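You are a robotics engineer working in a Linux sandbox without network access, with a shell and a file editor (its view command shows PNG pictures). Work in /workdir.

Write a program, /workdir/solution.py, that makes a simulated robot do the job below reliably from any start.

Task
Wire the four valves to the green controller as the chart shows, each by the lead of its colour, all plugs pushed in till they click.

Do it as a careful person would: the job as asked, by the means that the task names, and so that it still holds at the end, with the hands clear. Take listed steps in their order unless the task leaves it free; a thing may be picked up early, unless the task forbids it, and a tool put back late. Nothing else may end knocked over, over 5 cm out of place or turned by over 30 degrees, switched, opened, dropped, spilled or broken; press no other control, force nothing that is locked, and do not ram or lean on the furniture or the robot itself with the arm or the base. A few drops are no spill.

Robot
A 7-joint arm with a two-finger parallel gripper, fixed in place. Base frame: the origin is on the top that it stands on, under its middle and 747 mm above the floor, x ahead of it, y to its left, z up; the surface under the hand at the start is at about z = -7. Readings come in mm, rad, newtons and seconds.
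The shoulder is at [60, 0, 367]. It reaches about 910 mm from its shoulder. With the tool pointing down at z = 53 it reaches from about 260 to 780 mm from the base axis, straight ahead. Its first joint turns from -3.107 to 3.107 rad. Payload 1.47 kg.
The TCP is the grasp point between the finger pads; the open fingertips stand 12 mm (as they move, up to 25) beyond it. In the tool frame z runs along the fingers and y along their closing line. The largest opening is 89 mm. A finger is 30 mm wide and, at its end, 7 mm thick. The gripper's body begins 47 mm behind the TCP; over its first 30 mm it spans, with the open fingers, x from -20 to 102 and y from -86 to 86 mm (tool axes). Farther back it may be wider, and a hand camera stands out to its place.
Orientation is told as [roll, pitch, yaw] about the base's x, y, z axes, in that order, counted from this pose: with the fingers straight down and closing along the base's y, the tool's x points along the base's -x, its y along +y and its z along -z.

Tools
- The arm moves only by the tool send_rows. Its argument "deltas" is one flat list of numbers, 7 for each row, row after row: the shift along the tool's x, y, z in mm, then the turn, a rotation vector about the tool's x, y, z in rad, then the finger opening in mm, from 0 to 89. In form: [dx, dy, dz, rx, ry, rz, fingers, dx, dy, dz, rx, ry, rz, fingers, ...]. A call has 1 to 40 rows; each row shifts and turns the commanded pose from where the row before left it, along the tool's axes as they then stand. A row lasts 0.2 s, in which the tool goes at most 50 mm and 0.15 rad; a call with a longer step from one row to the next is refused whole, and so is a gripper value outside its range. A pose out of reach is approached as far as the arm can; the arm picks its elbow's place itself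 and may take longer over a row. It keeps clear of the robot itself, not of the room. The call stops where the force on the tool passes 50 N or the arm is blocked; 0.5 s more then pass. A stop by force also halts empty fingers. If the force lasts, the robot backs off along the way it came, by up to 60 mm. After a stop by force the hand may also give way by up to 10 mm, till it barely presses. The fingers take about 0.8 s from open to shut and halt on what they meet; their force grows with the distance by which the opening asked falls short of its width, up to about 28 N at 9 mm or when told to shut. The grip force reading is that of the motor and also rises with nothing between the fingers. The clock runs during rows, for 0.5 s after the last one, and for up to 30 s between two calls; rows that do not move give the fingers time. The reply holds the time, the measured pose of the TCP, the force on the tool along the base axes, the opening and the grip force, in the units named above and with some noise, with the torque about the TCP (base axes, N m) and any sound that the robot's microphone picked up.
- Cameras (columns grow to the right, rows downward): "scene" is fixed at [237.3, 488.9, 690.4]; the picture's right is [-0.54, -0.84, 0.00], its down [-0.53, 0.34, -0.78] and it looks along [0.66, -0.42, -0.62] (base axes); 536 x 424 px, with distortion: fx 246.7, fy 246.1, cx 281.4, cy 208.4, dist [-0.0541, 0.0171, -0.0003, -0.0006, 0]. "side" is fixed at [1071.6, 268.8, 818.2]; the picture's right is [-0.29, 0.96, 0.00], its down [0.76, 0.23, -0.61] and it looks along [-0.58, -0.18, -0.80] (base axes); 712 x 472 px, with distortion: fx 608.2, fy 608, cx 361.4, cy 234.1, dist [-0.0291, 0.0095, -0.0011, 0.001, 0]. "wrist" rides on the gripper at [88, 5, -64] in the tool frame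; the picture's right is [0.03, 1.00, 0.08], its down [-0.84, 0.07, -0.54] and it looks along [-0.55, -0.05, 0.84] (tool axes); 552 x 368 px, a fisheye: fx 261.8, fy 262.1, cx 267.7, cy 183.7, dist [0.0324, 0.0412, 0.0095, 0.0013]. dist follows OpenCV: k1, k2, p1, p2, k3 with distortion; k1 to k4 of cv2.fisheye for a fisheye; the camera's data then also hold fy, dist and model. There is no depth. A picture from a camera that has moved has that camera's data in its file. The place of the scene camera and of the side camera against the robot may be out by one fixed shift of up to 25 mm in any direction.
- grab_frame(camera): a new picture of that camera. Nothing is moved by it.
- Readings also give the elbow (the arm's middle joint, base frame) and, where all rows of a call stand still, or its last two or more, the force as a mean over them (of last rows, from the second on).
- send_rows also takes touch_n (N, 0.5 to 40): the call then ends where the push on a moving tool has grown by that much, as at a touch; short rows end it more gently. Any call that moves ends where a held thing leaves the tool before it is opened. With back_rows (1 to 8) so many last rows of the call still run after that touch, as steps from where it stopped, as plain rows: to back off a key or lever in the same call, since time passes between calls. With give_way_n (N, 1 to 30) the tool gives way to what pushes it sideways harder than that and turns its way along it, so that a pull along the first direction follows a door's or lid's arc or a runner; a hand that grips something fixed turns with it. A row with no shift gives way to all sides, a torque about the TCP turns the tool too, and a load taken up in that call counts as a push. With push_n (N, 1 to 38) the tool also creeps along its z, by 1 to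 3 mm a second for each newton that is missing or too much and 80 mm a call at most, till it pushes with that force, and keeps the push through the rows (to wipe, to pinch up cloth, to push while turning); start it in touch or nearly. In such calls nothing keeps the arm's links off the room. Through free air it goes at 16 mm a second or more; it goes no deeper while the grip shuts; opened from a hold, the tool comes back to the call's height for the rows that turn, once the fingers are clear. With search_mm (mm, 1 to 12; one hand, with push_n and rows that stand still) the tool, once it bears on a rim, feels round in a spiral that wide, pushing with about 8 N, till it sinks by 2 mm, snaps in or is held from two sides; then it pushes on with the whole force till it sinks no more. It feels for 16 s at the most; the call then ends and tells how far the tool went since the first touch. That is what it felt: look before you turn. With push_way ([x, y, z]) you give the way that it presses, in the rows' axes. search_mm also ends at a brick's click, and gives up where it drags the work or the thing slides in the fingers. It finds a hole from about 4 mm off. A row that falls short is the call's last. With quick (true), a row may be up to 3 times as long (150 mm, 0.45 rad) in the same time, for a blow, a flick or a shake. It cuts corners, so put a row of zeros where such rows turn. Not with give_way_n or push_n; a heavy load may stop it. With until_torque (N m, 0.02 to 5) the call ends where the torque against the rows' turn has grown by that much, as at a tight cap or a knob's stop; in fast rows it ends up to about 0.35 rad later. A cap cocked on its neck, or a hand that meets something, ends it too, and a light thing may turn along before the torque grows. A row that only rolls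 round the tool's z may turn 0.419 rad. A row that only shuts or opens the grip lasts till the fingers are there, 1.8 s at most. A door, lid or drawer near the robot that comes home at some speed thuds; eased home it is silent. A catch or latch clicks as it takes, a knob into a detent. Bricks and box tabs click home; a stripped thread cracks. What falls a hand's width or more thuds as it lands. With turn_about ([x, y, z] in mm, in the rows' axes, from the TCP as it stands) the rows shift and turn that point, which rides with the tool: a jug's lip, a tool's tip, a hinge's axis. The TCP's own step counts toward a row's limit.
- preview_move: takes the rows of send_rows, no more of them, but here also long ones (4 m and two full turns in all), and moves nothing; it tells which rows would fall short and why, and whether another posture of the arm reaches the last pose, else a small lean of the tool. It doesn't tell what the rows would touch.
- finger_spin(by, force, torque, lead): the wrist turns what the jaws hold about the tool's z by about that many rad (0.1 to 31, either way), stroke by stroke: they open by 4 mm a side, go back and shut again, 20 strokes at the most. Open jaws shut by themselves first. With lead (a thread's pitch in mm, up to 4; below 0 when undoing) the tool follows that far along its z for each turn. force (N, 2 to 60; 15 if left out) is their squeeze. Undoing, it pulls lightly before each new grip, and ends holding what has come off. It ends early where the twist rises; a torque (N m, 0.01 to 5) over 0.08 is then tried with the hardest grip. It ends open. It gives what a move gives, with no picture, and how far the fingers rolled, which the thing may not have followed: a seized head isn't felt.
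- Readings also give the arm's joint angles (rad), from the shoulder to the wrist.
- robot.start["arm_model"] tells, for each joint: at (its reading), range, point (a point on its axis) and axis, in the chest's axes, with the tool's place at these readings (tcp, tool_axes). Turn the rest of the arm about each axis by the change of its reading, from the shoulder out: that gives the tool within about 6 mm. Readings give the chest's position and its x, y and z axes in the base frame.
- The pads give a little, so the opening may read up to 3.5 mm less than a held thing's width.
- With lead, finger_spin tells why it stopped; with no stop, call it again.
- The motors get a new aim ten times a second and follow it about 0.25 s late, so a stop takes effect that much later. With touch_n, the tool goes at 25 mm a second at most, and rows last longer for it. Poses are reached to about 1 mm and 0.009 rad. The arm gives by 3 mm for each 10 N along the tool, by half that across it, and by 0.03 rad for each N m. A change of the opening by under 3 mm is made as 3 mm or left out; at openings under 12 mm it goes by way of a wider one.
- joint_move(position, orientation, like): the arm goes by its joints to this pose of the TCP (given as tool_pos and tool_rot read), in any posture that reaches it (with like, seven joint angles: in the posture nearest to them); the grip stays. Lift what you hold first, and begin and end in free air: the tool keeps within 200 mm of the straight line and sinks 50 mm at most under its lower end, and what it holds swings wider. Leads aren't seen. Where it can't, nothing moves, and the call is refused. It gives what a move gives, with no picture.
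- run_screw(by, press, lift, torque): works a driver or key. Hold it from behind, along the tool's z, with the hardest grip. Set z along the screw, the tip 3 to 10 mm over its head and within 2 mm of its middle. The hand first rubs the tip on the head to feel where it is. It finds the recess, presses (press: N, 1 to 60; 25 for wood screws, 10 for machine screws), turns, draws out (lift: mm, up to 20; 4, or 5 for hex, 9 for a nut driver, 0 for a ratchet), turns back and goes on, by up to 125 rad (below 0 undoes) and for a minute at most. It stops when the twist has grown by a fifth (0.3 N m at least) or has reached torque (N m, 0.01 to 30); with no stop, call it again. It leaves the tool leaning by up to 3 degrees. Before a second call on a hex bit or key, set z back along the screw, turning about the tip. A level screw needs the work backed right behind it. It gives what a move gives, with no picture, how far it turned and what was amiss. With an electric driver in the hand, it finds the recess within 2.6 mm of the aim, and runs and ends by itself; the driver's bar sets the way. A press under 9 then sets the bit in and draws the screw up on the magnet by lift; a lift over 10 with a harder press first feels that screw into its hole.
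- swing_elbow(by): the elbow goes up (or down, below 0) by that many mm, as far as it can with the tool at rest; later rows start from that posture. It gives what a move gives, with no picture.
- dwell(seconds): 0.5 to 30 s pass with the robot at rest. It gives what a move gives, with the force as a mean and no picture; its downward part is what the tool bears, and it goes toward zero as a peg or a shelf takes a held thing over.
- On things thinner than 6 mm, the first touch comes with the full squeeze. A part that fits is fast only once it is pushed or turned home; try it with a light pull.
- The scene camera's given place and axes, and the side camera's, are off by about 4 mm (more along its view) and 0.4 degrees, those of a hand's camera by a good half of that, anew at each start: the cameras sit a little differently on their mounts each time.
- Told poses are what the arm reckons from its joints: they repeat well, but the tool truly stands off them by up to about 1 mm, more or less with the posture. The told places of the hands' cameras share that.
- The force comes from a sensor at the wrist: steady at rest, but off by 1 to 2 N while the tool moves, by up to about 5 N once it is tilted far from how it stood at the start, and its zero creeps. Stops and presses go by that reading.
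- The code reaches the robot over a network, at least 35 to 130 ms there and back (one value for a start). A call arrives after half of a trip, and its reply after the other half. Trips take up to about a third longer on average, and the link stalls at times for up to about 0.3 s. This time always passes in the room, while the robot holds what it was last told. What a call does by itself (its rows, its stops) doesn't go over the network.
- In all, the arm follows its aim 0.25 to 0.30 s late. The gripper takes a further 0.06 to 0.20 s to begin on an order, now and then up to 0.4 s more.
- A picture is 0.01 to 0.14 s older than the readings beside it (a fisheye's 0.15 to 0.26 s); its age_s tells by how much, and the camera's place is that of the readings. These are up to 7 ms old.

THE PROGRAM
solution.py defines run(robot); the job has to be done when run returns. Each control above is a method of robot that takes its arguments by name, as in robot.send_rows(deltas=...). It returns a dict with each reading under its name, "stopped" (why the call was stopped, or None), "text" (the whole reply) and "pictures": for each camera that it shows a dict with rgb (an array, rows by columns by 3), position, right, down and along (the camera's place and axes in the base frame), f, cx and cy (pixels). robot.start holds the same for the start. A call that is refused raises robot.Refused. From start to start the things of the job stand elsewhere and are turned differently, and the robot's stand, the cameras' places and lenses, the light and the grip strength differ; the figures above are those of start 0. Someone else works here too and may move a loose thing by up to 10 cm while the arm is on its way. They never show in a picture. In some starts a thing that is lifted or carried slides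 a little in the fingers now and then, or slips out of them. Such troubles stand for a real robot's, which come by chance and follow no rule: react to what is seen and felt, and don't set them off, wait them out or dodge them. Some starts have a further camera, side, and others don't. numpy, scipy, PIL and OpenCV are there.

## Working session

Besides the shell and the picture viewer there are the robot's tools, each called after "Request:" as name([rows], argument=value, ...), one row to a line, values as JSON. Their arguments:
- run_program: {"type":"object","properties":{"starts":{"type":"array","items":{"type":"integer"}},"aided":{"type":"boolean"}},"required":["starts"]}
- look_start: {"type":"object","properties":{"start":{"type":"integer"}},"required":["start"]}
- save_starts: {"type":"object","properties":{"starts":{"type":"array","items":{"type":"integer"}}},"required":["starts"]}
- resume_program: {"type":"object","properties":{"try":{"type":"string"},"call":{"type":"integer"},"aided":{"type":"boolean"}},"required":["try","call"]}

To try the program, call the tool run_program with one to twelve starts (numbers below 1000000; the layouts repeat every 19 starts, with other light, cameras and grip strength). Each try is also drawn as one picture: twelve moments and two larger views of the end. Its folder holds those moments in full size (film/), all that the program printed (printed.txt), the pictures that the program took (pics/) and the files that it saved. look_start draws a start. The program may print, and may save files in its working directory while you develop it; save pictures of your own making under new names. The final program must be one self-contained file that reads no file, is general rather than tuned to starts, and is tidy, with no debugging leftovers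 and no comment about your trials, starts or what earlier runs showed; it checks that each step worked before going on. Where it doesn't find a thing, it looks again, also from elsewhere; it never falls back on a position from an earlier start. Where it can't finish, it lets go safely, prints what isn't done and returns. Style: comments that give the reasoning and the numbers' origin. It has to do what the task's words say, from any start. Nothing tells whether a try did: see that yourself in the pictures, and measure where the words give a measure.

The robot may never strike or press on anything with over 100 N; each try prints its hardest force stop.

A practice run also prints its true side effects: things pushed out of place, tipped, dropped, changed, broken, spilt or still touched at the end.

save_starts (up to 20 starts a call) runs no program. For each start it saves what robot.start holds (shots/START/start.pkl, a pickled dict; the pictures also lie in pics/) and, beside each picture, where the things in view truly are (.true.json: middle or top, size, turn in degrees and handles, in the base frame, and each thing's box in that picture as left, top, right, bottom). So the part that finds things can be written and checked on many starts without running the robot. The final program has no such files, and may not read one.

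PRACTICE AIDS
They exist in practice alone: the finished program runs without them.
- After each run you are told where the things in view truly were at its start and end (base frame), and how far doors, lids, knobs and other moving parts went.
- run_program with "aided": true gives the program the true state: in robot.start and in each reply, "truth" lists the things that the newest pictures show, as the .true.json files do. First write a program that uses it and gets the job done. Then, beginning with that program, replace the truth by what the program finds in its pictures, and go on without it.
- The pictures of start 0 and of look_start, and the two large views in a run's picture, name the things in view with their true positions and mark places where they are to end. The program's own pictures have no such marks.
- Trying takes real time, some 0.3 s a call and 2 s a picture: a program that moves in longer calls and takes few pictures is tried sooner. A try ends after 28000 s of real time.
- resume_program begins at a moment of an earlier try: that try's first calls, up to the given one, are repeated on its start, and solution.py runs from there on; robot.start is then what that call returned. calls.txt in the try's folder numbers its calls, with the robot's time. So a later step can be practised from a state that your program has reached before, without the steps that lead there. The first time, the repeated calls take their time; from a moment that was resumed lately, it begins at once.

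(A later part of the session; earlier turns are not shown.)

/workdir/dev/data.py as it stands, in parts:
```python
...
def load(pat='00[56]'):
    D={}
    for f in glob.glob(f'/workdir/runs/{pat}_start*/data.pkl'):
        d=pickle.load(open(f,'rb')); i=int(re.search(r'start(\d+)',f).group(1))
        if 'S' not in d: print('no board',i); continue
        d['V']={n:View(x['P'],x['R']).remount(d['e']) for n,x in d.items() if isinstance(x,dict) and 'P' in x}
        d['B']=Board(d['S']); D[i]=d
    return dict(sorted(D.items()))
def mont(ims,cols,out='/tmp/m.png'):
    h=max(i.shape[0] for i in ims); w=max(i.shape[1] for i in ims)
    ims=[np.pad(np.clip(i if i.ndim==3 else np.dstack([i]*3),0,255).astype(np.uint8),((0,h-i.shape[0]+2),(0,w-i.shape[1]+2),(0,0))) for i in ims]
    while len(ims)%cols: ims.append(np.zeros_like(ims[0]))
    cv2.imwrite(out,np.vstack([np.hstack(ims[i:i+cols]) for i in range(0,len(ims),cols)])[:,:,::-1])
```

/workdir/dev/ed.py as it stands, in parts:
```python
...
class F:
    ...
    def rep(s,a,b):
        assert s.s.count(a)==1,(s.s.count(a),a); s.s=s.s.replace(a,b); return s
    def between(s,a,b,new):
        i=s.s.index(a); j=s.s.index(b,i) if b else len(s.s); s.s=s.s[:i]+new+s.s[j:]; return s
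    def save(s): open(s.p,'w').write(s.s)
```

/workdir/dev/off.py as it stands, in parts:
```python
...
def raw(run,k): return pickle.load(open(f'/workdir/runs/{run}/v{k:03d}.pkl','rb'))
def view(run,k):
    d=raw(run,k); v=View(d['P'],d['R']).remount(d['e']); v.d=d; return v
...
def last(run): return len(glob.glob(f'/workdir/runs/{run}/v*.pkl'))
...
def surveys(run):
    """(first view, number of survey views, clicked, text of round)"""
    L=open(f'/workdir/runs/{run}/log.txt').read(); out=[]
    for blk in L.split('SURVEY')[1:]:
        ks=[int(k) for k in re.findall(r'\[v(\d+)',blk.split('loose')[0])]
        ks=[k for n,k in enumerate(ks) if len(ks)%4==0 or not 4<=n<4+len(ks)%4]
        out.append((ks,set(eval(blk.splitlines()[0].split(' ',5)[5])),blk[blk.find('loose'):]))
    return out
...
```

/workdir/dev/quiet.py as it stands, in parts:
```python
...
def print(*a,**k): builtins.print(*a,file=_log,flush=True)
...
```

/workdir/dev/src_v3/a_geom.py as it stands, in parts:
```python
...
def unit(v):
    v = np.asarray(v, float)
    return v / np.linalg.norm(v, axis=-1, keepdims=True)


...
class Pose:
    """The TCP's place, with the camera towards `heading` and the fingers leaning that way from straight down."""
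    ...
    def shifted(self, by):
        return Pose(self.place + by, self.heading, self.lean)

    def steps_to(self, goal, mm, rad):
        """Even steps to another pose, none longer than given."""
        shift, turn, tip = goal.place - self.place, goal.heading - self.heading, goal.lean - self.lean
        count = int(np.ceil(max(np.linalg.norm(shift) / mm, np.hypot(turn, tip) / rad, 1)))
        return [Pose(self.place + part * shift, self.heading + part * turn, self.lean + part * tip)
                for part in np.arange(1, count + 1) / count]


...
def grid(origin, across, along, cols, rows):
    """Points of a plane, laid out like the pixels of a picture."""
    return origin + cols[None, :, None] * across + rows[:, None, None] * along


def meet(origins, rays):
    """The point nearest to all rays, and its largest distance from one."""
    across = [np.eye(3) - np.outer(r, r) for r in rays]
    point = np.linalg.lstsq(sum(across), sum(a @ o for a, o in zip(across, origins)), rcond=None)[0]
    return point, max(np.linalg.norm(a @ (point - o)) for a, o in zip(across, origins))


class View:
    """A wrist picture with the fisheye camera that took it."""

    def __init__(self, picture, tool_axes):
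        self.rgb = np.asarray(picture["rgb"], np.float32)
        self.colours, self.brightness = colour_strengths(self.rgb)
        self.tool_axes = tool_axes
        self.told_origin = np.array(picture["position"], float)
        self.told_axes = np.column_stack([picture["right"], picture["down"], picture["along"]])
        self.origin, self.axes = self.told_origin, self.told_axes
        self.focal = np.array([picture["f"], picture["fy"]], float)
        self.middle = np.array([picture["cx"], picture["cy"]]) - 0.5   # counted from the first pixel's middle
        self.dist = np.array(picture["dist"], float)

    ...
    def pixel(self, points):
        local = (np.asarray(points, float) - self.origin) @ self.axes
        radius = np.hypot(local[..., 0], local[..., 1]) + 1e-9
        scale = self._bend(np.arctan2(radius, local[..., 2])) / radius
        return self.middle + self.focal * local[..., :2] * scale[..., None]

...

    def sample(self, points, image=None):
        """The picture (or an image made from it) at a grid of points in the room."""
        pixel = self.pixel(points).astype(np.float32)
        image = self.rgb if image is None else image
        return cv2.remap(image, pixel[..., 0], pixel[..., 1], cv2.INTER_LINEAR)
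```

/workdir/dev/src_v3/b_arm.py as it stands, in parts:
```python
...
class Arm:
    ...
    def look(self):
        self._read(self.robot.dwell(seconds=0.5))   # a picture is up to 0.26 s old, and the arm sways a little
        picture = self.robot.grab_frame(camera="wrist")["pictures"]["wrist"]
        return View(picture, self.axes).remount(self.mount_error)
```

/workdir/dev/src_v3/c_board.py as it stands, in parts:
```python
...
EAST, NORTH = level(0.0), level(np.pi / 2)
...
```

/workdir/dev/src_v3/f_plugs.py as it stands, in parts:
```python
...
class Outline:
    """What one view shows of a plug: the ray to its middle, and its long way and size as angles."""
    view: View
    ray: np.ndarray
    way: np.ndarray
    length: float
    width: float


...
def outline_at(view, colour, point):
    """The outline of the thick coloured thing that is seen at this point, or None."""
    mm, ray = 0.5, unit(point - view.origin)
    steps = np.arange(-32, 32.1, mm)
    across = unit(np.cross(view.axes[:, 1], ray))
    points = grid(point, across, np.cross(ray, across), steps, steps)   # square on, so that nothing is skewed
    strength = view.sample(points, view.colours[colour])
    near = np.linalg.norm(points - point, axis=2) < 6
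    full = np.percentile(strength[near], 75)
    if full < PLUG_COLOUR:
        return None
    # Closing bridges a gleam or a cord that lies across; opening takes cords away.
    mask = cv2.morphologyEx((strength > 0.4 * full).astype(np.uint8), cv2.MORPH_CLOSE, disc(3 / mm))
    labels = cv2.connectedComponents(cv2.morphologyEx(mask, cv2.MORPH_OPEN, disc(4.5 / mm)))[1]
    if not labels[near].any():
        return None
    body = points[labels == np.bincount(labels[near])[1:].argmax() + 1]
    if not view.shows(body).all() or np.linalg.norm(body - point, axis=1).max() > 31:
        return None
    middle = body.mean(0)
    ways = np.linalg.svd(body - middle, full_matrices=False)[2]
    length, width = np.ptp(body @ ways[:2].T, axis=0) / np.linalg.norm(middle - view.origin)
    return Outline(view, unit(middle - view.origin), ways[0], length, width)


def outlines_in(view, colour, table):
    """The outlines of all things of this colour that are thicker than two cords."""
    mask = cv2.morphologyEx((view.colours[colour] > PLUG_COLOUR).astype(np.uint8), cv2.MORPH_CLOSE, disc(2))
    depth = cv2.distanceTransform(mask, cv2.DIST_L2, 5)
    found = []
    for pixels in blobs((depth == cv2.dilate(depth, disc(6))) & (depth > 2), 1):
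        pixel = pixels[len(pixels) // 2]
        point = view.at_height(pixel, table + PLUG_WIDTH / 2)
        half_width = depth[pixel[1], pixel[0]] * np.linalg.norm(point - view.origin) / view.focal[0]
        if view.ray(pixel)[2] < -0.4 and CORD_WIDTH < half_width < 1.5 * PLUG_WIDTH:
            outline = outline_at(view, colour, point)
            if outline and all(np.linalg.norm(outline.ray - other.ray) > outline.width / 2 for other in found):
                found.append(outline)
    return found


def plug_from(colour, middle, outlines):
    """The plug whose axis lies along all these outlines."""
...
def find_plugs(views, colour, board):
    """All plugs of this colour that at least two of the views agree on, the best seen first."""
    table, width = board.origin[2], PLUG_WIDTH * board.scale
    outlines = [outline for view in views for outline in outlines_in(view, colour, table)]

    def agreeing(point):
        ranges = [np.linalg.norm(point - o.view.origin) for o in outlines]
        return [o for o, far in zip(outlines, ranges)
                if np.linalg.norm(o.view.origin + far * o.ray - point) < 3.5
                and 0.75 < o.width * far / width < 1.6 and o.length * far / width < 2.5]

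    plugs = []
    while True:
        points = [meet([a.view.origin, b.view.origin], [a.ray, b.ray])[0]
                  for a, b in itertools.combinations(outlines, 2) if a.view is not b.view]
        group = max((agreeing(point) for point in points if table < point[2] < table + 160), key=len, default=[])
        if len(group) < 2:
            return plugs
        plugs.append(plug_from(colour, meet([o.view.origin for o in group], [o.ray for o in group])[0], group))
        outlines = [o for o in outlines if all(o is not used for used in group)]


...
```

```bash
cd /workdir && cat dev/debug.py dev/quiet.py dev/t_drop.py dev/sum.sh dev/off.py dev/ed.py dev/evalplug2.py; ls runs
```

```text
_n=[0]; _calls=open('trace.txt','w')
_read0=Arm._read
def _read(self,reply,way=()):
    _read0(self,reply,way)
    builtins.print(_n[0],reply.get('time_s'),self.place,np.degrees([self.pose.heading,self.pose.lean]).round(),'F',self.force,'w',self.width,'q',np.array(reply['joint angles']),reply.get('stopped'),self.heard,file=_calls,flush=True)
    if self.heard and 'snap' not in self.heard: print('  HEARD',self.heard)
Arm._read=_read
class _R:
    def __init__(s,r): s.r=r; s.start=r.start; s.Refused=r.Refused; s.last=None
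    def __getattr__(s,k):
        def f(**a):
            _n[0]+=1; o=getattr(s.r,k)(**a)
            if k=='grab_frame': s.last=o
            if k=='preview_move': builtins.print(_n[0],'preview',o['text'][:200],file=_calls,flush=True)
            return o
        return f
_look0=Arm.look; _k=[0]
def _look(self):
    v=_look0(self); o=self.robot.last; _k[0]+=1; v.k=_k[0]
    P=dict(o['pictures']['wrist']); P['rgb']=np.asarray(P['rgb'],np.uint8)
    pickle.dump(dict(P=P,R=self.axes,p=self.place,e=self.mount_error,truth=o.get('truth'),call=_n[0]),open(f'v{_k[0]:03d}.pkl','wb'))
    s=''
    for t in o.get('truth') or []:
        l=(np.array(t['centre'])-self.place)@self.axes if 'centre' in t else None
        if t['name'].endswith('plug') and np.linalg.norm(l)<55: s+=f" true {t['name']} {l.round(1)} tilt {t.get('tilt')}"
    if self.opening<80 or _k[0]>9: print(f'    [v{_k[0]} call {_n[0]}]'+s)
    return v
Arm.look=_look
_sv=Job.survey
def _survey(self,*a):
    pickle.dump(dict(S=self.board.sockets,e=self.arm.mount_error,chart=self.chart.__dict__,wiring=self.wiring),open('job.pkl','wb'))
    print('SURVEY call',_n[0],'t',self.arm.reply['time_s'],sorted(self.clicked)); sc=_sv(self,*a)
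    print('  loose',{c[0]:[(*p.middle.round().astype(int).tolist(),round(np.degrees(heading_of(p.way)))) for p in P] for c,P in sc.loose.items()})
    return sc
Job.survey=_survey
def _wrap(cls,name,pre=None,post=None):
    f=getattr(cls,name)
    def g(self,*a,**k):
        if pre: pre(self,*a,**k)
        r=f(self,*a,**k)
        if post: post(self,r,*a,**k)
        return r
    setattr(cls,name,g)
_g=lambda g:f'{g.corner.round()} {np.degrees([g.heading,g.lean]).round()} {g.opening:.0f} {g.side}'
_wrap(Job,'plug_in',lambda s,sc,p,g,i:print('plug in',p.colour,i,p.middle.round(),_g(g)))
_wrap(Job,'lay_out',lambda s,sc,c,h,ch:print('lay?',c,len(h),ch),lambda s,r,*a:r and print('laid out',s.arm.place.round()))
_wrap(Job,'approach',lambda s,g:print('  approach',_g(g)))
_wrap(Job,'close_on',None,lambda s,r,g,d:print('  closed',_g(g),round(r,1),s.arm.width))
_wrap(Job,'look_at_held',None,lambda s,r,h:print('  in hand',r.middle-h.middle,s.arm.width,'centre',r.middle+4.5*s.board.scale*r.way))
_wrap(Job,'press_by_shoulder',lambda s,*a:print('  shoulder'))
_wrap(Job,'press_again',lambda s,i:print('press again',i))
_wrap(Job,'filled_sockets',None,lambda s,r:print('FILLED',sorted(r)))
_pr=[None]
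_wrap(Job,'press',lambda s,goal,gripped:_pr.__setitem__(0,(goal,s.arm.force)),lambda s,r,*a,**k:(_pr.__setitem__(0,None),print('  ->',r)))
_wrap(Arm,'nudge',None,lambda s,r,sh:_pr[0] and sh[2]<0 and print('   push',s.place-_pr[0][0],s.force-_pr[0][1],s.width,s.heard))
_run0=run
def run(robot):
    try: _run0(_R(robot))
    except Exception:
        import traceback; print(traceback.format_exc())
import builtins, pickle
_log=open('log.txt','w') if __import__('os').getcwd()!='/workdir' else __import__('sys').stdout
def print(*a,**k): builtins.print(*a,file=_log,flush=True)
np.set_printoptions(suppress=True,precision=2,linewidth=200)

_pi=Job.plug_in; _ca=Job.carry; _done=set(); _cur=[None]
def _plug_in(self,scene,plug,grasp,index):
    _cur[0]=index
    try: _pi(self,scene,plug,grasp,index)
    finally: _cur[0]=None
def _carry(self,*poses):
    i=_cur[0]
    if i is None or len(poses)!=3 or i in _done: return _ca(self,*poses)
    _done.add(i); r=np.random.default_rng(int(self.board.origin[0]*10)+i).choice([0,.5,.8,1])
    a,b=poses[1:]
    _ca(self,poses[0],a,Pose(a.place+r*(b.place-a.place),b.heading,r*b.lean))
    print('free: DROP at',r); self.arm.fingers(30); self.arm.fingers(0); self.way_back=[]
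    raise Trouble('dropped')
Job.plug_in=_plug_in; Job.carry=_carry
#!/bin/bash
# short summary of runs
for d in /workdir/runs/$1*; do echo "== $(basename $d)"; grep -E "^(plug in|laid|Looking|Stopping|Done|Not done|The |  HEARD|  shoulder|Trace|FILLED|press again|  -> [op]|[A-Za-z]*Error|free)" $d/log.txt | sed -e 's/the commanded pose.*//' -e 's/the hand did not get through (stopped in//' -e 's/^plug in /+/' -e 's/^\(+[a-z]* [0-9]\) .*/\1/' -e 's/^laid out.*/lay/' -e "s/Looking again: /!/" -e "s/ lead can.t be taken as it lies./ NOWAY/" -e "/^FILLED/s/, //g" -e "s/the force on the tool changed by as much as was asked/TOUCH/" -e "s/  HEARD heard: //" | cut -c1-110 | tr '\n' '|'; echo; done
from data import *
def raw(run,k): return pickle.load(open(f'/workdir/runs/{run}/v{k:03d}.pkl','rb'))
def view(run,k):
    d=raw(run,k); v=View(d['P'],d['R']).remount(d['e']); v.d=d; return v
def job(run):
    j=pickle.load(open(f'/workdir/runs/{run}/job.pkl','rb')); ch=Chart(0,0,0,1,0); ch.__dict__.update(j['chart']); return Board(j['S']),ch
def scene(run,k,n=4):
    return Scene([view(run,k+i) for i in range(n)],*job(run))
def last(run): return len(glob.glob(f'/workdir/runs/{run}/v*.pkl'))
if __name__=='__main__':
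    ims=[]
    for a in sys.argv[3:]:
        r,ks=a.split(':')
        for k in ks.split(','):
            k=int(k); k=k if k>0 else last(r)+k
            im=cv2.resize(raw(r,k)['P']['rgb'],None,fx=float(sys.argv[2]),fy=float(sys.argv[2]),interpolation=cv2.INTER_AREA); cv2.putText(im,f'{r[4:]}:{k}',(3,14),0,.5,(255,255,0)); ims.append(im)
    mont(ims,int(sys.argv[1]))
def surveys(run):
    """(first view, number of survey views, clicked, text of round)"""
    L=open(f'/workdir/runs/{run}/log.txt').read(); out=[]
    for blk in L.split('SURVEY')[1:]:
        ks=[int(k) for k in re.findall(r'\[v(\d+)',blk.split('loose')[0])]
        ks=[k for n,k in enumerate(ks) if len(ks)%4==0 or not 4<=n<4+len(ks)%4]
        out.append((ks,set(eval(blk.splitlines()[0].split(' ',5)[5])),blk[blk.find('loose'):]))
    return out
WIR={'green':[2,6],'yellow':[0,3],'blue':[4,7],'red':[1,5]}
def fake(run,n):
    ks,cl,txt=surveys(run)[n]; B,ch=job(run); J=Job.__new__(Job); J.board=B; J.chart=ch; J.wiring=WIR; J.clicked=cl
    return J,Scene([view(run,k) for k in ks],B,ch),txt
import re
class F:
    def __init__(s,n): s.p='/workdir/'+n; s.s=open(s.p).read()
    def rep(s,a,b):
        assert s.s.count(a)==1,(s.s.count(a),a); s.s=s.s.replace(a,b); return s
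    def between(s,a,b,new):
        i=s.s.index(a); j=s.s.index(b,i) if b else len(s.s); s.s=s.s[:i]+new+s.s[j:]; return s
    def save(s): open(s.p,'w').write(s.s)
from off import *
from collections import Counter
import multiprocessing as mp
def one(r):
    B,ch=job(r); out=[]; seen=set()
    for n,(ks,cl,txt) in enumerate(surveys(r)):
        V=[view(r,k) for k in ks]
        T={(t['name'].split()[0],tuple(np.round(np.array(t['centre'])/3))):t for v in V for t in v.d['truth'] if 'plug' in t['name']}
        if frozenset(T) in seen or len(cl)==7 and "'y': [], 'g': [], 'b': []" in txt: continue
        seen.add(frozenset(T))
        for v in V: ch.blank_out(v)
        for c in COLOURS:
            Ts=[np.array(t['centre']) for (cc,_),t in T.items() if cc==c]
            Ts=[t for i,t in enumerate(Ts) if all(np.linalg.norm(t-u)>6 for u in Ts[:i])]
            seat=lambda p,d:min(np.linalg.norm(p-B.sockets[i]-10*UP) for i in WIR[c])<d
            P=[p for p in find_plugs(V,c,B) if not seat(p.middle,20)]; Ts=[t for t in Ts if not seat(t,6)]
            for p in P:
                t=min(Ts,key=lambda t:np.linalg.norm(t-p.middle),default=np.zeros(3)); d=t-p.middle; on=bool(B.distance(p.middle)<12)
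                kind='false' if np.linalg.norm(d)>20 else 'ok' if np.linalg.norm(d-4.6*p.way+1.5*UP)<4 else 'flip' if np.linalg.norm(d+4.6*p.way+1.5*UP)<4 else 'poor'
                out.append((kind,on,r,n,c,p.middle,p.way,d,len(V)))
            for t in Ts:
                if not any(np.linalg.norm(t-p.middle)<=20 for p in P): out.append(('miss',bool(B.distance(t)<12),r,n,c,t,0,0,len(V)))
    return out
if __name__=='__main__':
    R=sorted(x.split('/')[-1] for x in glob.glob(f'/workdir/runs/{sys.argv[1]}_start*'))
    O=sum(mp.Pool(2).map(one,R,1),[]); pickle.dump(O,open('/tmp/O.pkl','wb'))
    print(sorted(Counter(o[:2] for o in O).items()))
    G={}
    for o in O:
        if o[0]!='ok':
            k=next((k for k in G if k[:3]==(o[0],o[2],o[4]) and np.linalg.norm(np.array(k[3])-o[5])<12),(o[0],o[2],o[4],tuple(o[5])))
            G.setdefault(k,[]).append(o)
    for k in sorted(G):
        o=G[k][0]; print(k[0],'B' if o[1] else ' ',k[1][:3],k[1][9:],k[2][0],[x[3] for x in G[k]][:4],len(G[k]),o[5].round(),np.round(o[7]) if k[0]=='poor' else '',o[8])
002_start0
003_start0
004_start0
005_start1
005_start2
005_start3
005_start4
005_start5
005_start6
006_start0
006_start10
006_start11
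006_start12
006_start13
006_start14
006_start16
006_start17
006_start18
006_start7
006_start8
006_start9
007_start0
007_start18
007_start6
008_start0
008_start16
008_start3
008_start8
009_start0
009_start10
009_start4
009_start9
010_start0
010_start10
010_start4
011_start1
011_start2
011_start5
011_start6
011_start7
011_start9
012_start11
012_start12
012_start13
```

View /workdir/start0/pics/000_side.png

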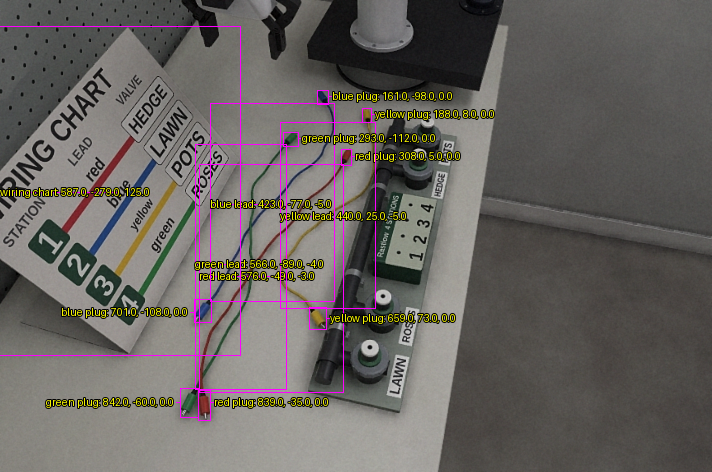

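```bash
cd /workdir && dev/sum.sh 012; nproc; cat dev/data.py | head -40; cat dev/plan_all.py
```

```text
== 012_start11
lay|lay|lay|lay|+yellow 3|free: DROP at 0.5|!dropped.|+yellow 0|free: DROP at 1.0|!dropped.|lay|+yellow 3|  -> on the rim|lay|+green 2|free: DROP at 0.0|thud|!dropped.|+green 6|free: DROP at 0.8|!dropped.|FILLED [3]|lay|lay|+yellow 0|  -> on the rim|  -> on the rim|  -> on the rim|  -> on the rim|  -> part way|  shoulder|  -> part way|  shoulder|  -> part way|!the plug did not click.|lay|+yellow 0|  -> on the rim|FILLED [03]|+green 2|FILLED [023]|lay|+green 6|+red 5|free: DROP at 0.5|!dropped.|+red 1|free: DROP at 0.8|!dropped.|FILLED [0236]|lay|FILLED [0236]|+red 5|FILLED [02356]|lay|+red 1|lay|+blue 4|free: DROP at 0.5|!dropped.|lay|lay|lay|lay|+blue 7|free: DROP at 1.0|!dropped.|The blue NOWAY|The blue NOWAY|The blue NOWAY|The blue NOWAY|The blue NOWAY|The blue NOWAY|The blue NOWAY|The blue NOWAY|lay|Not done: these leads are not plugged in at both ends: blue.|
== 012_start12
+yellow 3|free: DROP at 0.0|thud|!dropped.|lay|lay|lay|+red 1|free: DROP at 0.5|thud|!dropped.|FILLED []|+red 5|free: DROP at 0.5|!dropped.|FILLED []|The red NOWAY|+blue 4|free: DROP at 0.0|thud|!dropped.|FILLED []|The red NOWAY|lay|lay|FILLED []|The blue NOWAY|+green 2|free: DROP at 0.8|!dropped.|FILLED []|The blue NOWAY|FILLED []|+green 6|free: DROP at 0.5|thud|!dropped.|lay|lay|lay|+green 6|lay|lay|FILLED [6]|The yellow NOWAY|FILLED [6]|The red NOWAY|lay|FILLED [6]|The yellow NOWAY|FILLED [6]|The red NOWAY|lay|FILLED [6]|The red NOWAY|lay|FILLED [6]|The red NOWAY|lay|FILLED [6]|The red NOWAY|lay|FILLED [6]|The red NOWAY|lay|lay|lay|lay|lay|lay|lay|lay|lay|Not done: these leads are not plugged in at both ends: red, yellow, green, blue.|
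== 012_start13
lay|+yellow 3|free: DROP at 0.8|!dropped.|FILLED []|lay|FILLED []|+yellow 0|free: DROP at 0.8|!dropped.|+green 2|free: DROP at 0.8|!dropped.|FILLED [2]|press again 2|  shoulder|  -> part way|  shoulder|  -> part way|!the plug did not click.|FILLED [2]|press again 2|  shoulder|  -> part way|  shoulder|  -> part way|!the plug did not click.|FILLED [2]|press again 2|  shoulder|  -> part way|  shoulder|  -> part way|!the plug did not click.|+red 1|free: DROP at 0.0|thud|!dropped.|lay|lay|lay|lay|+blue 4|free: DROP at 1.0|!dropped.|FILLED []|+blue 7|free: DROP at 0.8|!dropped.|FILLED []|The blue NOWAY|FILLED []|The yellow NOWAY|FILLED []|+green 6|free: DROP at 1.0|!dropped.|Not done: these leads are not plugged in at both ends: red, yellow, green, blue.|
2
import glob,pickle,sys,re
exec(''.join(open(f).read() for f in sorted(glob.glob('/workdir/src/*.py'))))
np.set_printoptions(suppress=True,precision=2,linewidth=200)
def load(pat='00[56]'):
    D={}
    for f in glob.glob(f'/workdir/runs/{pat}_start*/data.pkl'):
        d=pickle.load(open(f,'rb')); i=int(re.search(r'start(\d+)',f).group(1))
        if 'S' not in d: print('no board',i); continue
        d['V']={n:View(x['P'],x['R']).remount(d['e']) for n,x in d.items() if isinstance(x,dict) and 'P' in x}
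        d['B']=Board(d['S']); D[i]=d
    return dict(sorted(D.items()))
def mont(ims,cols,out='/tmp/m.png'):
    h=max(i.shape[0] for i in ims); w=max(i.shape[1] for i in ims)
    ims=[np.pad(np.clip(i if i.ndim==3 else np.dstack([i]*3),0,255).astype(np.uint8),((0,h-i.shape[0]+2),(0,w-i.shape[1]+2),(0,0))) for i in ims]
    while len(ims)%cols: ims.append(np.zeros_like(ims[0]))
    cv2.imwrite(out,np.vstack([np.hstack(ims[i:i+cols]) for i in range(0,len(ims),cols)])[:,:,::-1])
from off import *
import time
D=load()
for i,d in D.items():
    B=d['B']; sc=Scene([d['V'][n] for n in ('s0','s1','s2')],B,find_chart(d['V']['c0'],B.origin[2])); s=''; t0=time.time()
    J=Job.__new__(Job); J.board=B; J.wiring={'green':[2,6],'yellow':[0,3],'blue':[4,7],'red':[1,5]}; J.clicked=set()
    for c in COLOURS:
        for p in sc.loose[c]:
            g=next(sc.plug_grasps(p,True),None)
            if g is None:
                w=next(J.lay_ways(sc,c,sc.holds_behind(p),True),None)
                s+=f' {c[0]}{B.local(p.middle)[:2].round()}'+(f'L{np.linalg.norm(w[0]-p.middle):.0f}>{B.local(w[3].corner)[:2].round()}' if w else 'NONE')
    print(i,s.replace('.','').replace('[ ','['),round(time.time()-t0,1))
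```

```bash
cd /workdir/dev && time python3 evalplug2.py '01[12]' | cut -c1-120 | head -90
```

```text
[(('false', False), 36), (('false', True), 119), (('flip', False), 1), (('miss', False), 31), (('miss', True), 23), (('o
false B 011 1 r [6] 1 [610. 122.   3.]  8
false B 011 2 g [5, 11] 2 [279. 115.  56.]  4
false B 011 2 g [11] 1 [356. 112.  45.]  8
false   011 2 g [11] 1 [494.  26. 110.]  8
false B 011 2 g [5, 11] 2 [653.  83.  55.]  4
false B 011 7 g [14] 1 [237. 158.  41.]  8
false B 011 7 g [14] 1 [339. 159.  69.]  8
false   011 7 g [14] 1 [406. 141.  69.]  8
false B 011 7 g [14] 1 [606. 195.  51.]  8
false B 011 7 g [14] 1 [746. 239.  11.]  8
false B 011 9 g [0, 1, 2, 3] 11 [260. 166.  42.]  8
false B 011 9 g [0, 1, 2, 4] 9 [342. 177.  38.]  8
false B 011 9 g [9, 12] 2 [460. 150.  39.]  8
false B 011 9 g [9] 1 [626. 206.  47.]  8
false   011 9 g [11] 1 [627. 182. 119.]  4
false B 011 9 g [0, 1, 2, 3] 10 [633. 213.  37.]  8
false B 011 9 g [0, 1, 2, 3] 9 [711. 219.  43.]  8
false B 011 9 y [12] 1 [430. 236.  17.]  8
false B 011 9 y [8] 1 [528. 157.  46.]  8
false B 012 11 g [21] 1 [462.  66.  43.]  8
false B 012 11 g [24] 1 [751. 105.   1.]  4
false   012 12 b [8] 1 [559.  28.  13.]  8
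false   012 12 b [9] 1 [618.  17.  -2.]  8
false   012 12 b [8] 1 [633.  27.  16.]  8
false   012 12 b [8] 1 [673.  27.   6.]  8
false B 012 12 b [12] 1 [718. 144.  38.]  8
false B 012 12 g [14] 1 [419. 157.  25.]  8
false B 012 12 g [13] 1 [419. 149.  37.]  8
false B 012 12 g [15, 17, 19, 20] 5 [644. 210.  45.]  8
false B 012 12 r [7, 8, 9, 10] 5 [607. 126.  35.]  8
false B 012 12 r [28] 1 [608. 153.  49.]  8
false B 012 12 r [16, 17, 18, 19] 10 [616. 160.  42.]  8
false B 012 12 r [22, 23, 25, 26] 4 [623. 167.  32.]  8
false   012 12 y [3] 1 [399.  -8.   1.]  4
false   012 12 y [9, 10] 2 [504. -18.   7.]  8
false   012 12 y [28, 29, 30] 3 [509.  27.  10.]  8
false   012 12 y [11] 1 [514.  -7.   4.]  8
false   012 12 y [8] 1 [529. -17.  10.]  8
false   012 12 y [6, 9] 2 [531. -20.  -2.]  8
false   012 12 y [29, 30] 2 [536.  22.  40.]  8
false   012 12 y [16] 1 [541.  66.  68.]  8
false   012 12 y [5] 1 [543. -17.   1.]  8
false   012 12 y [28] 1 [545.  21.  14.]  8
false   012 12 y [4, 15] 2 [556.  29.  18.]  4
false   012 12 y [4, 5] 2 [559.  15.   1.]  4
false   012 12 y [13] 1 [581. -12.   5.]  8
false   012 12 y [14] 1 [594.  -6.   4.]  8
false   012 12 y [16] 1 [596.  47.  10.]  8
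false   012 12 y [12] 1 [604.   4.   8.]  8
false   012 12 y [17, 18] 2 [625.  74.  47.]  8
false   012 12 y [20] 1 [657.  34.  32.]  8
false   012 12 y [16] 1 [659.  89.  48.]  8
false   012 12 y [16] 1 [678.  37.  23.]  8
false   012 12 y [16] 1 [699.  41.   9.]  8
false B 012 13 g [4, 11, 12] 3 [282. 115.  61.]  8
false B 012 13 g [5, 9, 10, 11] 8 [447.  90.  63.]  8
false B 012 13 g [2, 3, 4, 5] 6 [665. 107.  60.]  8
false B 012 13 g [9, 10, 12, 13] 5 [673. 113.  49.]  8
false B 012 13 g [0, 1, 2, 3] 13 [758. 108.  56.]  4
flip   011 1 g [2] 1 [ 186. -101.    0.]  4
miss   012 12 b [9, 10] 2 [654.  53.   3.]  8
miss   012 12 b [9, 10, 28, 30] 4 [671.  24.   3.]  8
miss B 012 12 r [5, 6, 7, 8] 7 [270. 149.  20.]  8
miss   012 12 y [6] 1 [473. -34.   3.]  8
miss   012 12 y [17, 18, 19, 20] 11 [475.  44.   5.]  8
miss   012 12 y [7] 1 [478. -23.   3.]  8
miss   012 12 y [17, 18, 19, 20] 11 [501.  41.   6.]  8
miss   012 12 y [16] 1 [518.  57.   4.]  8
miss B 012 13 g [5, 9, 10, 11] 8 [467. 118.  67.]  8
miss B 012 13 y [5, 9, 10, 11] 8 [247.  97.  24.]  8
poor   011 1 g [3, 5] 2 [ 186. -101.    1.] [ 2. -0.  3.] 4
poor   011 2 g [0] 1 [ 820. -144.   10.] [ 5. -1. -6.] 4
poor   011 5 r [2] 1 [182.  50.   5.] [-2.  0.  2.] 4
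poor   011 7 g [0, 1, 2, 4] 4 [226. -53.   2.] [-4. -2.  3.] 4
poor   011 7 g [3] 1 [235. -50.  15.] [-14.  -6. -10.] 4
poor B 012 11 b [32] 1 [419.  15.   4.] [0. 1. 1.] 4
poor   012 11 b [32] 1 [426.  12.  22.] [ -7.   4. -17.] 4
poor B 012 11 b [32] 1 [780. 117.  11.] [-4. -4.  7.] 4
poor   012 11 y [12] 1 [179. 146.   4.] [1. 1. 1.] 8
poor B 012 11 y [6] 1 [230. 155.  12.] [ 7. -1.  6.] 8
poor   012 12 b [18, 29] 2 [671.  19.  11.] [ 5.  4. -6.] 8
poor   012 12 b [14] 1 [714.  83.   4.] [-11.  -3.  -1.] 8
poor   012 12 b [14] 1 [722.  21.  12.] [ 0.  4. -8.] 8
poor   012 12 g [1] 1 [243. -35.   1.] [-3. -1.  2.] 4
poor B 012 12 g [11, 15, 16, 17] 10 [375. 160.  19.] [ 2.  1. -1.] 8
poor   012 12 g [12, 13, 14, 20] 7 [386. 166.  18.] [-2.  1.  1.] 8
poor B 012 12 r [17, 18, 19, 20] 14 [298. 155.  29.] [ -5.   9. -11.] 8
poor B 012 12 r [12, 13, 14, 15] 6 [571. 156.  46.] [-3.  2. -5.] 8
poor   012 12 y [8] 1 [490.  -4.  16.] [ -8.  -9. -13.] 8
real	1m0.946s
user	1m59.669s
sys	0m0.506s
```

```bash
cd /workdir/dev && cat > crop.py <<'EOF'
from off import *
def crops(run,n,p,r=45,mm=.6):
    ks=surveys(run)[n][0]; out=[]
    for k in ks:
        v=view(run,k); st=np.arange(-r,r,mm)
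        im=v.sample(grid(np.array(p,float),EAST,-NORTH,st,st)); out.append(im*min(2.5,150/max(np.median(im),30)))
    return out
if __name__=='__main__':
    ims=[]
    for a in sys.argv[2:]:
        r,n,p=a.split(':'); ims+=crops(r,int(n),eval(p))
    mont(ims,int(sys.argv[1]))
EOF
python3 crop.py 8 011_start1:2:186,-101,0 011_start2:0:820,-144,2 011_start7:0:226,-53,2 011_start7:3:226,-53,2 011_start5:2:182,50,5 012_start11:32:780,117,11; python3 - <<'EOF'
import pickle,numpy as np
O=pickle.load(open('/tmp/O.pkl','rb'))
for o in O:
    if o[0] in('poor','flip') and o[2][:3]=='011': print(o[0],o[2],o[3],o[4],o[5].round(),o[6].round(2),o[7].round(1))
EOF
```

```text
flip 011_start1 2 green [ 186. -101.    0.] [-0.68  0.12 -0.72] [2.3 0.1 3.7]
poor 011_start1 3 green [ 186. -101.    1.] [-0.9   0.3  -0.31] [ 1.7 -0.2  2.9]
poor 011_start1 5 green [ 187. -101.    2.] [-0.92  0.4  -0.01] [ 1.3 -0.2  2.5]
poor 011_start2 0 green [ 820. -144.   10.] [ 0.64 -0.76  0.1 ] [ 5.4 -0.7 -6.1]
poor 011_start5 2 red [182.  50.   5.] [-0.95  0.3   0.07] [-1.7  0.5  1.9]
poor 011_start7 0 green [226. -53.   2.] [-0.91 -0.1  -0.39] [-4.  -1.7  3.2]
poor 011_start7 1 green [226. -55.   0.] [-0.98 -0.09 -0.15] [-5.  -0.7  5. ]
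poor 011_start7 2 green [226. -55.   2.] [-0.96 -0.08 -0.26] [-5.  -1.1  3.3]
poor 011_start7 3 green [235. -50.  15.] [0.82 0.24 0.52] [-13.6  -6.  -10.1]
poor 011_start7 4 green [226. -55.   2.] [-0.96 -0.07 -0.28] [-4.6 -0.5  2.8]
```

View /tmp/m.png

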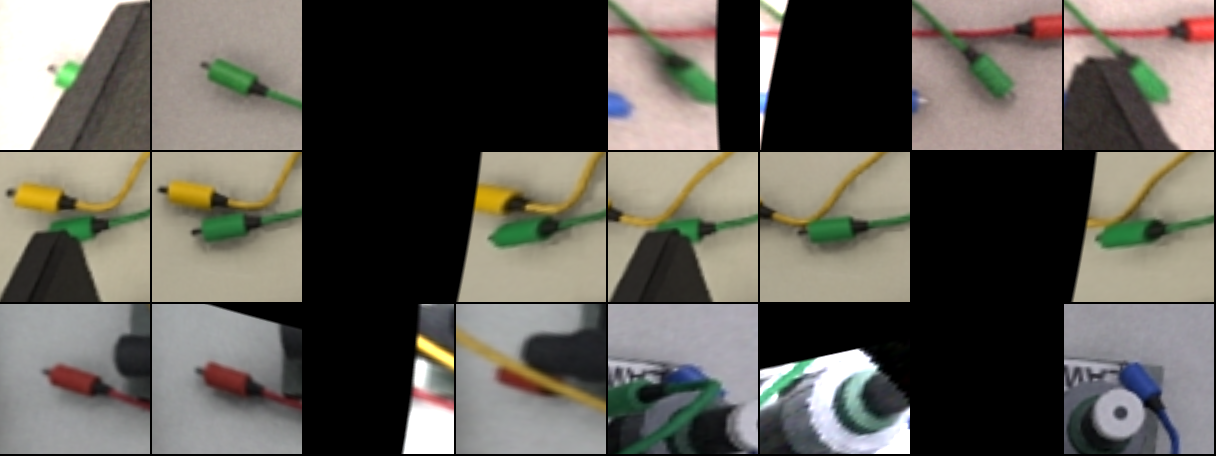

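```bash
cd /workdir/dev && cat > x.py <<'EOF'
from off import *
ims=[]
for r in ['011_start1','011_start7']:
    v=view(r,surveys(r)[0][0][0]); im=v.rgb.copy()
    for s in (-1,1):
        P=np.array([(x,s*y,z) for x in (-17,17) for y,z in ((42,14),(54,14),(68,-15),(42,-30),(90,-45))])
        px=v.pixel(v.d['p']+P@v.d['R'].T)
        cv2.polylines(im,[cv2.convexHull(px.astype(np.int32))],True,(255,0,255))
    ims.append(im)
mont(ims,2)
EOF
python3 x.py
```

```text
(no output)
```

View /tmp/m.png

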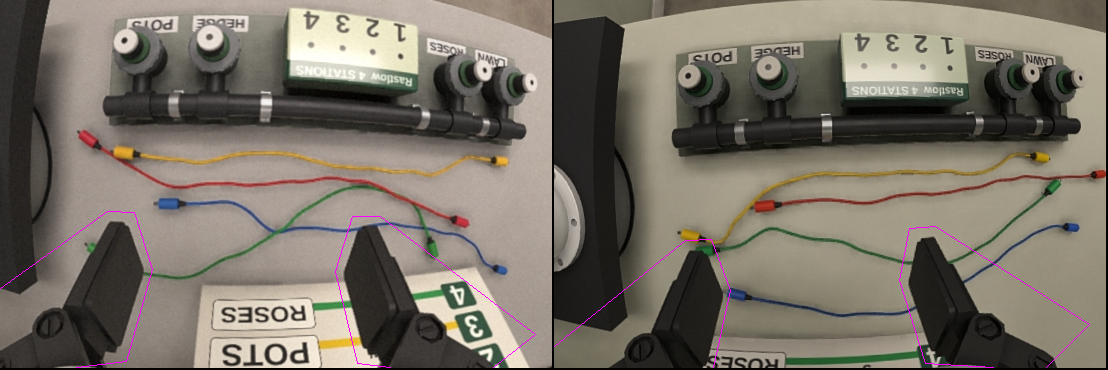

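```bash
cd /workdir/dev && ls ../runs/011_start1 | grep -v '^v' ; cat > x.py <<'EOF'
from off import *
for r in sorted(x.split('/')[-1] for x in glob.glob('/workdir/runs/0[01][8901-2]_start*')):
    n=last(r)
    if n<10: continue
    T={}
    for k in range(1,n+1,1):
        for t in raw(r,k)['truth'] or []:
            if 'plug' not in t['name'] and 'lead' not in t['name']:
                T.setdefault(t['name'],[]).append((k,t.get('centre') or t.get('top')))
    print(r,{nm:np.ptp([x[1] for x in v],axis=0).round().tolist() for nm,v in T.items() if np.ptp([x[1] for x in v],axis=0).max()>1.5},len(T))
print(T.keys())
EOF
python3 x.py
```

```text
calls.txt
film
film.png
job.pkl
log.txt
pics
printed.txt
solution.py
trace.txt
008_start0 {} 1
008_start16 {} 1
008_start3 {} 1
008_start8 {} 1
009_start0 {} 1
009_start10 {} 1
009_start4 {'wiring chart': [13.0, 27.0, 0.0]} 1
009_start9 {'wiring chart': [1.0, 3.0, 0.0]} 1
010_start0 {} 1
010_start10 {} 1
010_start4 {'wiring chart': [16.0, 36.0, 8.0]} 1
011_start1 {} 1
011_start2 {} 1
011_start5 {} 1
011_start6 {} 1
011_start7 {} 1
011_start9 {} 1
012_start11 {} 1
012_start12 {} 1
012_start13 {} 1
dict_keys(['wiring chart'])
```

```bash
cd /workdir/dev && cat > x.py <<'EOF'
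from ed import F
F('src/a_geom.py').rep('''    def __init__(self, picture, tool_axes):
''','''    def __init__(self, picture, tcp, tool_axes):
''').rep('''        self.tool_axes = tool_axes
''','''        self.tcp, self.tool_axes = tcp, tool_axes
''').rep('''    def sample(self, points, image=None):''','''    def open_fingers(self):
        """A mask of what the wide open fingers cover, with a millimetre to spare."""
        mask = np.zeros(self.rgb.shape[:2], np.uint8)
        for side in (-1, 1):
            corners = [(x, side * y, z) for x in (-16, 16) for y, z in ((43.5, 13), (52.5, 13), (61, -30), (43.5, -30))]
            pixels = self.pixel(self.tcp + corners @ self.tool_axes.T)
            cv2.fillConvexPoly(mask, cv2.convexHull(pixels.round().astype(np.int32)), 1)
        return mask

    def sample(self, points, image=None):''').rep('''    def steps_to(self''','''    def tipped(self, by, about):
        """Leaning that much more, with the point `about` kept in its place."""
        tipped = Pose(about, self.heading, self.lean + by)
        return tipped.shifted(tipped.axes @ ((self.place - about) @ self.axes))

    def steps_to(self''').save()
F('src/b_arm.py').rep('View(picture, self.axes)','View(picture, self.place, self.axes)').save()
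F('dev/off.py').rep("View(d['P'],d['R'])","View(d['P'],d['p'],d['R'])").save()
F('dev/data.py').rep("View(x['P'],x['R'])","View(x['P'],x['p'],x['R'])").save()
f=F('src/f_plugs.py')
f.rep('''    """What one view shows of a plug: the ray to its middle, and its long way and size as angles."""
    view: View
''','''    """What one view shows of a plug: points that fill it, the ray to its middle, its long way, its size as angles."""
    view: View
    body: np.ndarray
''').rep('Outline(view, unit(','Outline(view, body, unit(')
f.rep('''    """The outlines of all things of this colour that are thicker than two cords."""''','''    """The outlines of all things of this colour that are thicker than two cords and not cut short by a finger."""''')
f.rep('''                found.append(outline)
    return found
''','''                found.append(outline)
    fingers = view.open_fingers()
    return [outline for outline in found if not view.sample(outline.body[None], fingers).any()]
''')
f.rep('''        plugs.append(plug_from(colour, meet([o.view.origin for o in group], [o.ray for o in group])[0], group))
        outlines = [o for o in outlines if all(o is not used for used in group)]
''','''        middle = meet([o.view.origin for o in group], [o.ray for o in group])
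        # Among many views, two rays may cross by chance, but hardly just on the table.
        if len(group) + (middle[2] < table + width) > len(views) / 4:
            plugs.append(plug_from(colour, middle, group))
        outlines = [o for o in outlines if np.linalg.norm(np.cross(o.ray, middle - o.view.origin)) > width / 2]
''').rep('''[a.ray, b.ray])[0]
''','''[a.ray, b.ray])
''').save()
F('src/a_geom.py').between('def meet','class View','''def meet(origins, rays):
    """The point nearest to all rays."""
    across = [np.eye(3) - np.outer(r, r) for r in rays]
    return np.linalg.lstsq(sum(across), sum(a @ o for a, o in zip(across, origins)), rcond=None)[0]


''').save()
EOF
python3 x.py; grep -n "meet(" ../src/*; cat > x.py <<'EOF'
from off import *
ims=[]
for r in ['011_start1','011_start7','011_start2','012_start11']:
    v=view(r,surveys(r)[0][0][0]); im=v.rgb.copy(); m=v.open_fingers()>0
    im[m]=im[m]*[1.3,.5,1.3]
    ims.append(im[190:])
mont(ims,2)
EOF
python3 x.py; python3 evalplug2.py '01[12]' > /tmp/ev.txt; head -1 /tmp/ev.txt; grep -v "^false B\|^false   012 12" /tmp/ev.txt | tail -n +2 | cut -c1-100
```

```text
../src/a_geom.py:103:def meet(origins, rays):
../src/f_plugs.py:103:        points = [meet([a.view.origin, b.view.origin], [a.ray, b.ray])
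../src/f_plugs.py:108:        middle = meet([o.view.origin for o in group], [o.ray for o in group])
[(('false', False), 22), (('false', True), 33), (('miss', False), 72), (('miss', True), 28), (('ok', False), 632), (('ok', True), 55), (('poor', False), 24), (('poor', True), 22)]
false   011 2 g [11] 1 [494.  26. 110.]  8
false   011 9 g [11] 1 [627. 182. 119.]  4
miss   011 1 g [8, 9, 10, 11] 4 [ 163. -111.    4.]  4
miss   011 1 g [2, 3, 5] 3 [ 188. -101.    4.]  4
miss   011 1 g [12] 1 [262. -93.   4.]  4
miss   011 2 g [0] 1 [ 825. -145.    4.]  4
miss   011 2 g [1, 2, 3, 4] 4 [ 846. -160.    4.]  4
miss   011 5 g [2, 3] 2 [ 813. -102.    7.]  4
miss   011 6 b [0, 1, 2, 3] 10 [ 107. -177.    3.]  4
miss   011 7 g [6] 1 [221. -55.   5.]  4
miss   012 11 y [6] 1 [237. 154.  18.]  8
miss   012 12 b [2, 3, 4] 3 [179. -82.   3.]  4
miss   012 12 b [9, 10] 2 [654.  53.   3.]  8
miss   012 12 b [9, 10, 18, 28] 5 [671.  24.   3.]  8
miss   012 12 b [14] 1 [722.  25.   4.]  8
miss   012 12 g [0, 1, 2, 3] 5 [240. -36.   3.]  4
miss   012 12 r [0, 1, 2] 3 [207. -44.   3.]  4
miss B 012 12 r [5, 6, 7, 8] 7 [270. 149.  20.]  8
miss B 012 12 r [18, 20, 21, 22] 5 [293. 164.  18.]  8
miss   012 12 y [6] 1 [473. -34.   3.]  8
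miss   012 12 y [17, 18, 19, 20] 11 [475.  44.   5.]  8
miss   012 12 y [7, 8] 2 [478. -23.   3.]  8
miss   012 12 y [17, 18, 19, 20] 11 [501.  41.   6.]  8
miss   012 12 y [16] 1 [518.  57.   4.]  8
miss B 012 13 g [5, 9, 10, 11] 8 [467. 118.  67.]  8
miss B 012 13 y [5, 9, 10, 11] 8 [247.  97.  24.]  8
poor   011 5 r [2] 1 [182.  50.   5.] [-2.  0.  2.] 4
poor   012 11 b [32] 1 [426.  12.  22.] [ -7.   4. -17.] 4
poor B 012 11 b [32] 1 [780. 117.  11.] [-4. -4.  7.] 4
poor   012 11 y [12] 1 [179. 146.   4.] [1. 1. 1.] 8
poor   012 12 b [6] 1 [180. -77.   1.] [-2. -1.  2.] 8
poor   012 12 b [29] 1 [671.  19.   3.] [4. 5. 1.] 8
poor   012 12 b [14] 1 [714.  83.   4.] [-11.  -3.  -1.] 8
poor B 012 12 g [11, 15, 16, 17] 10 [375. 160.  19.] [ 2.  1. -1.] 8
poor   012 12 g [12, 13, 14, 20] 7 [386. 166.  18.] [-2.  1.  1.] 8
poor B 012 12 r [17, 19, 23, 24] 9 [298. 155.  29.] [ -5.   9. -11.] 8
poor B 012 12 r [12, 13, 14, 15] 11 [572. 156.  46.] [-4.  2. -5.] 8
poor   012 12 y [5] 1 [505. -24.  -1.] [-7.  2.  4.] 8
poor   012 13 r [15] 1 [686. -58.   9.] [ 5. -9. -2.] 8
```

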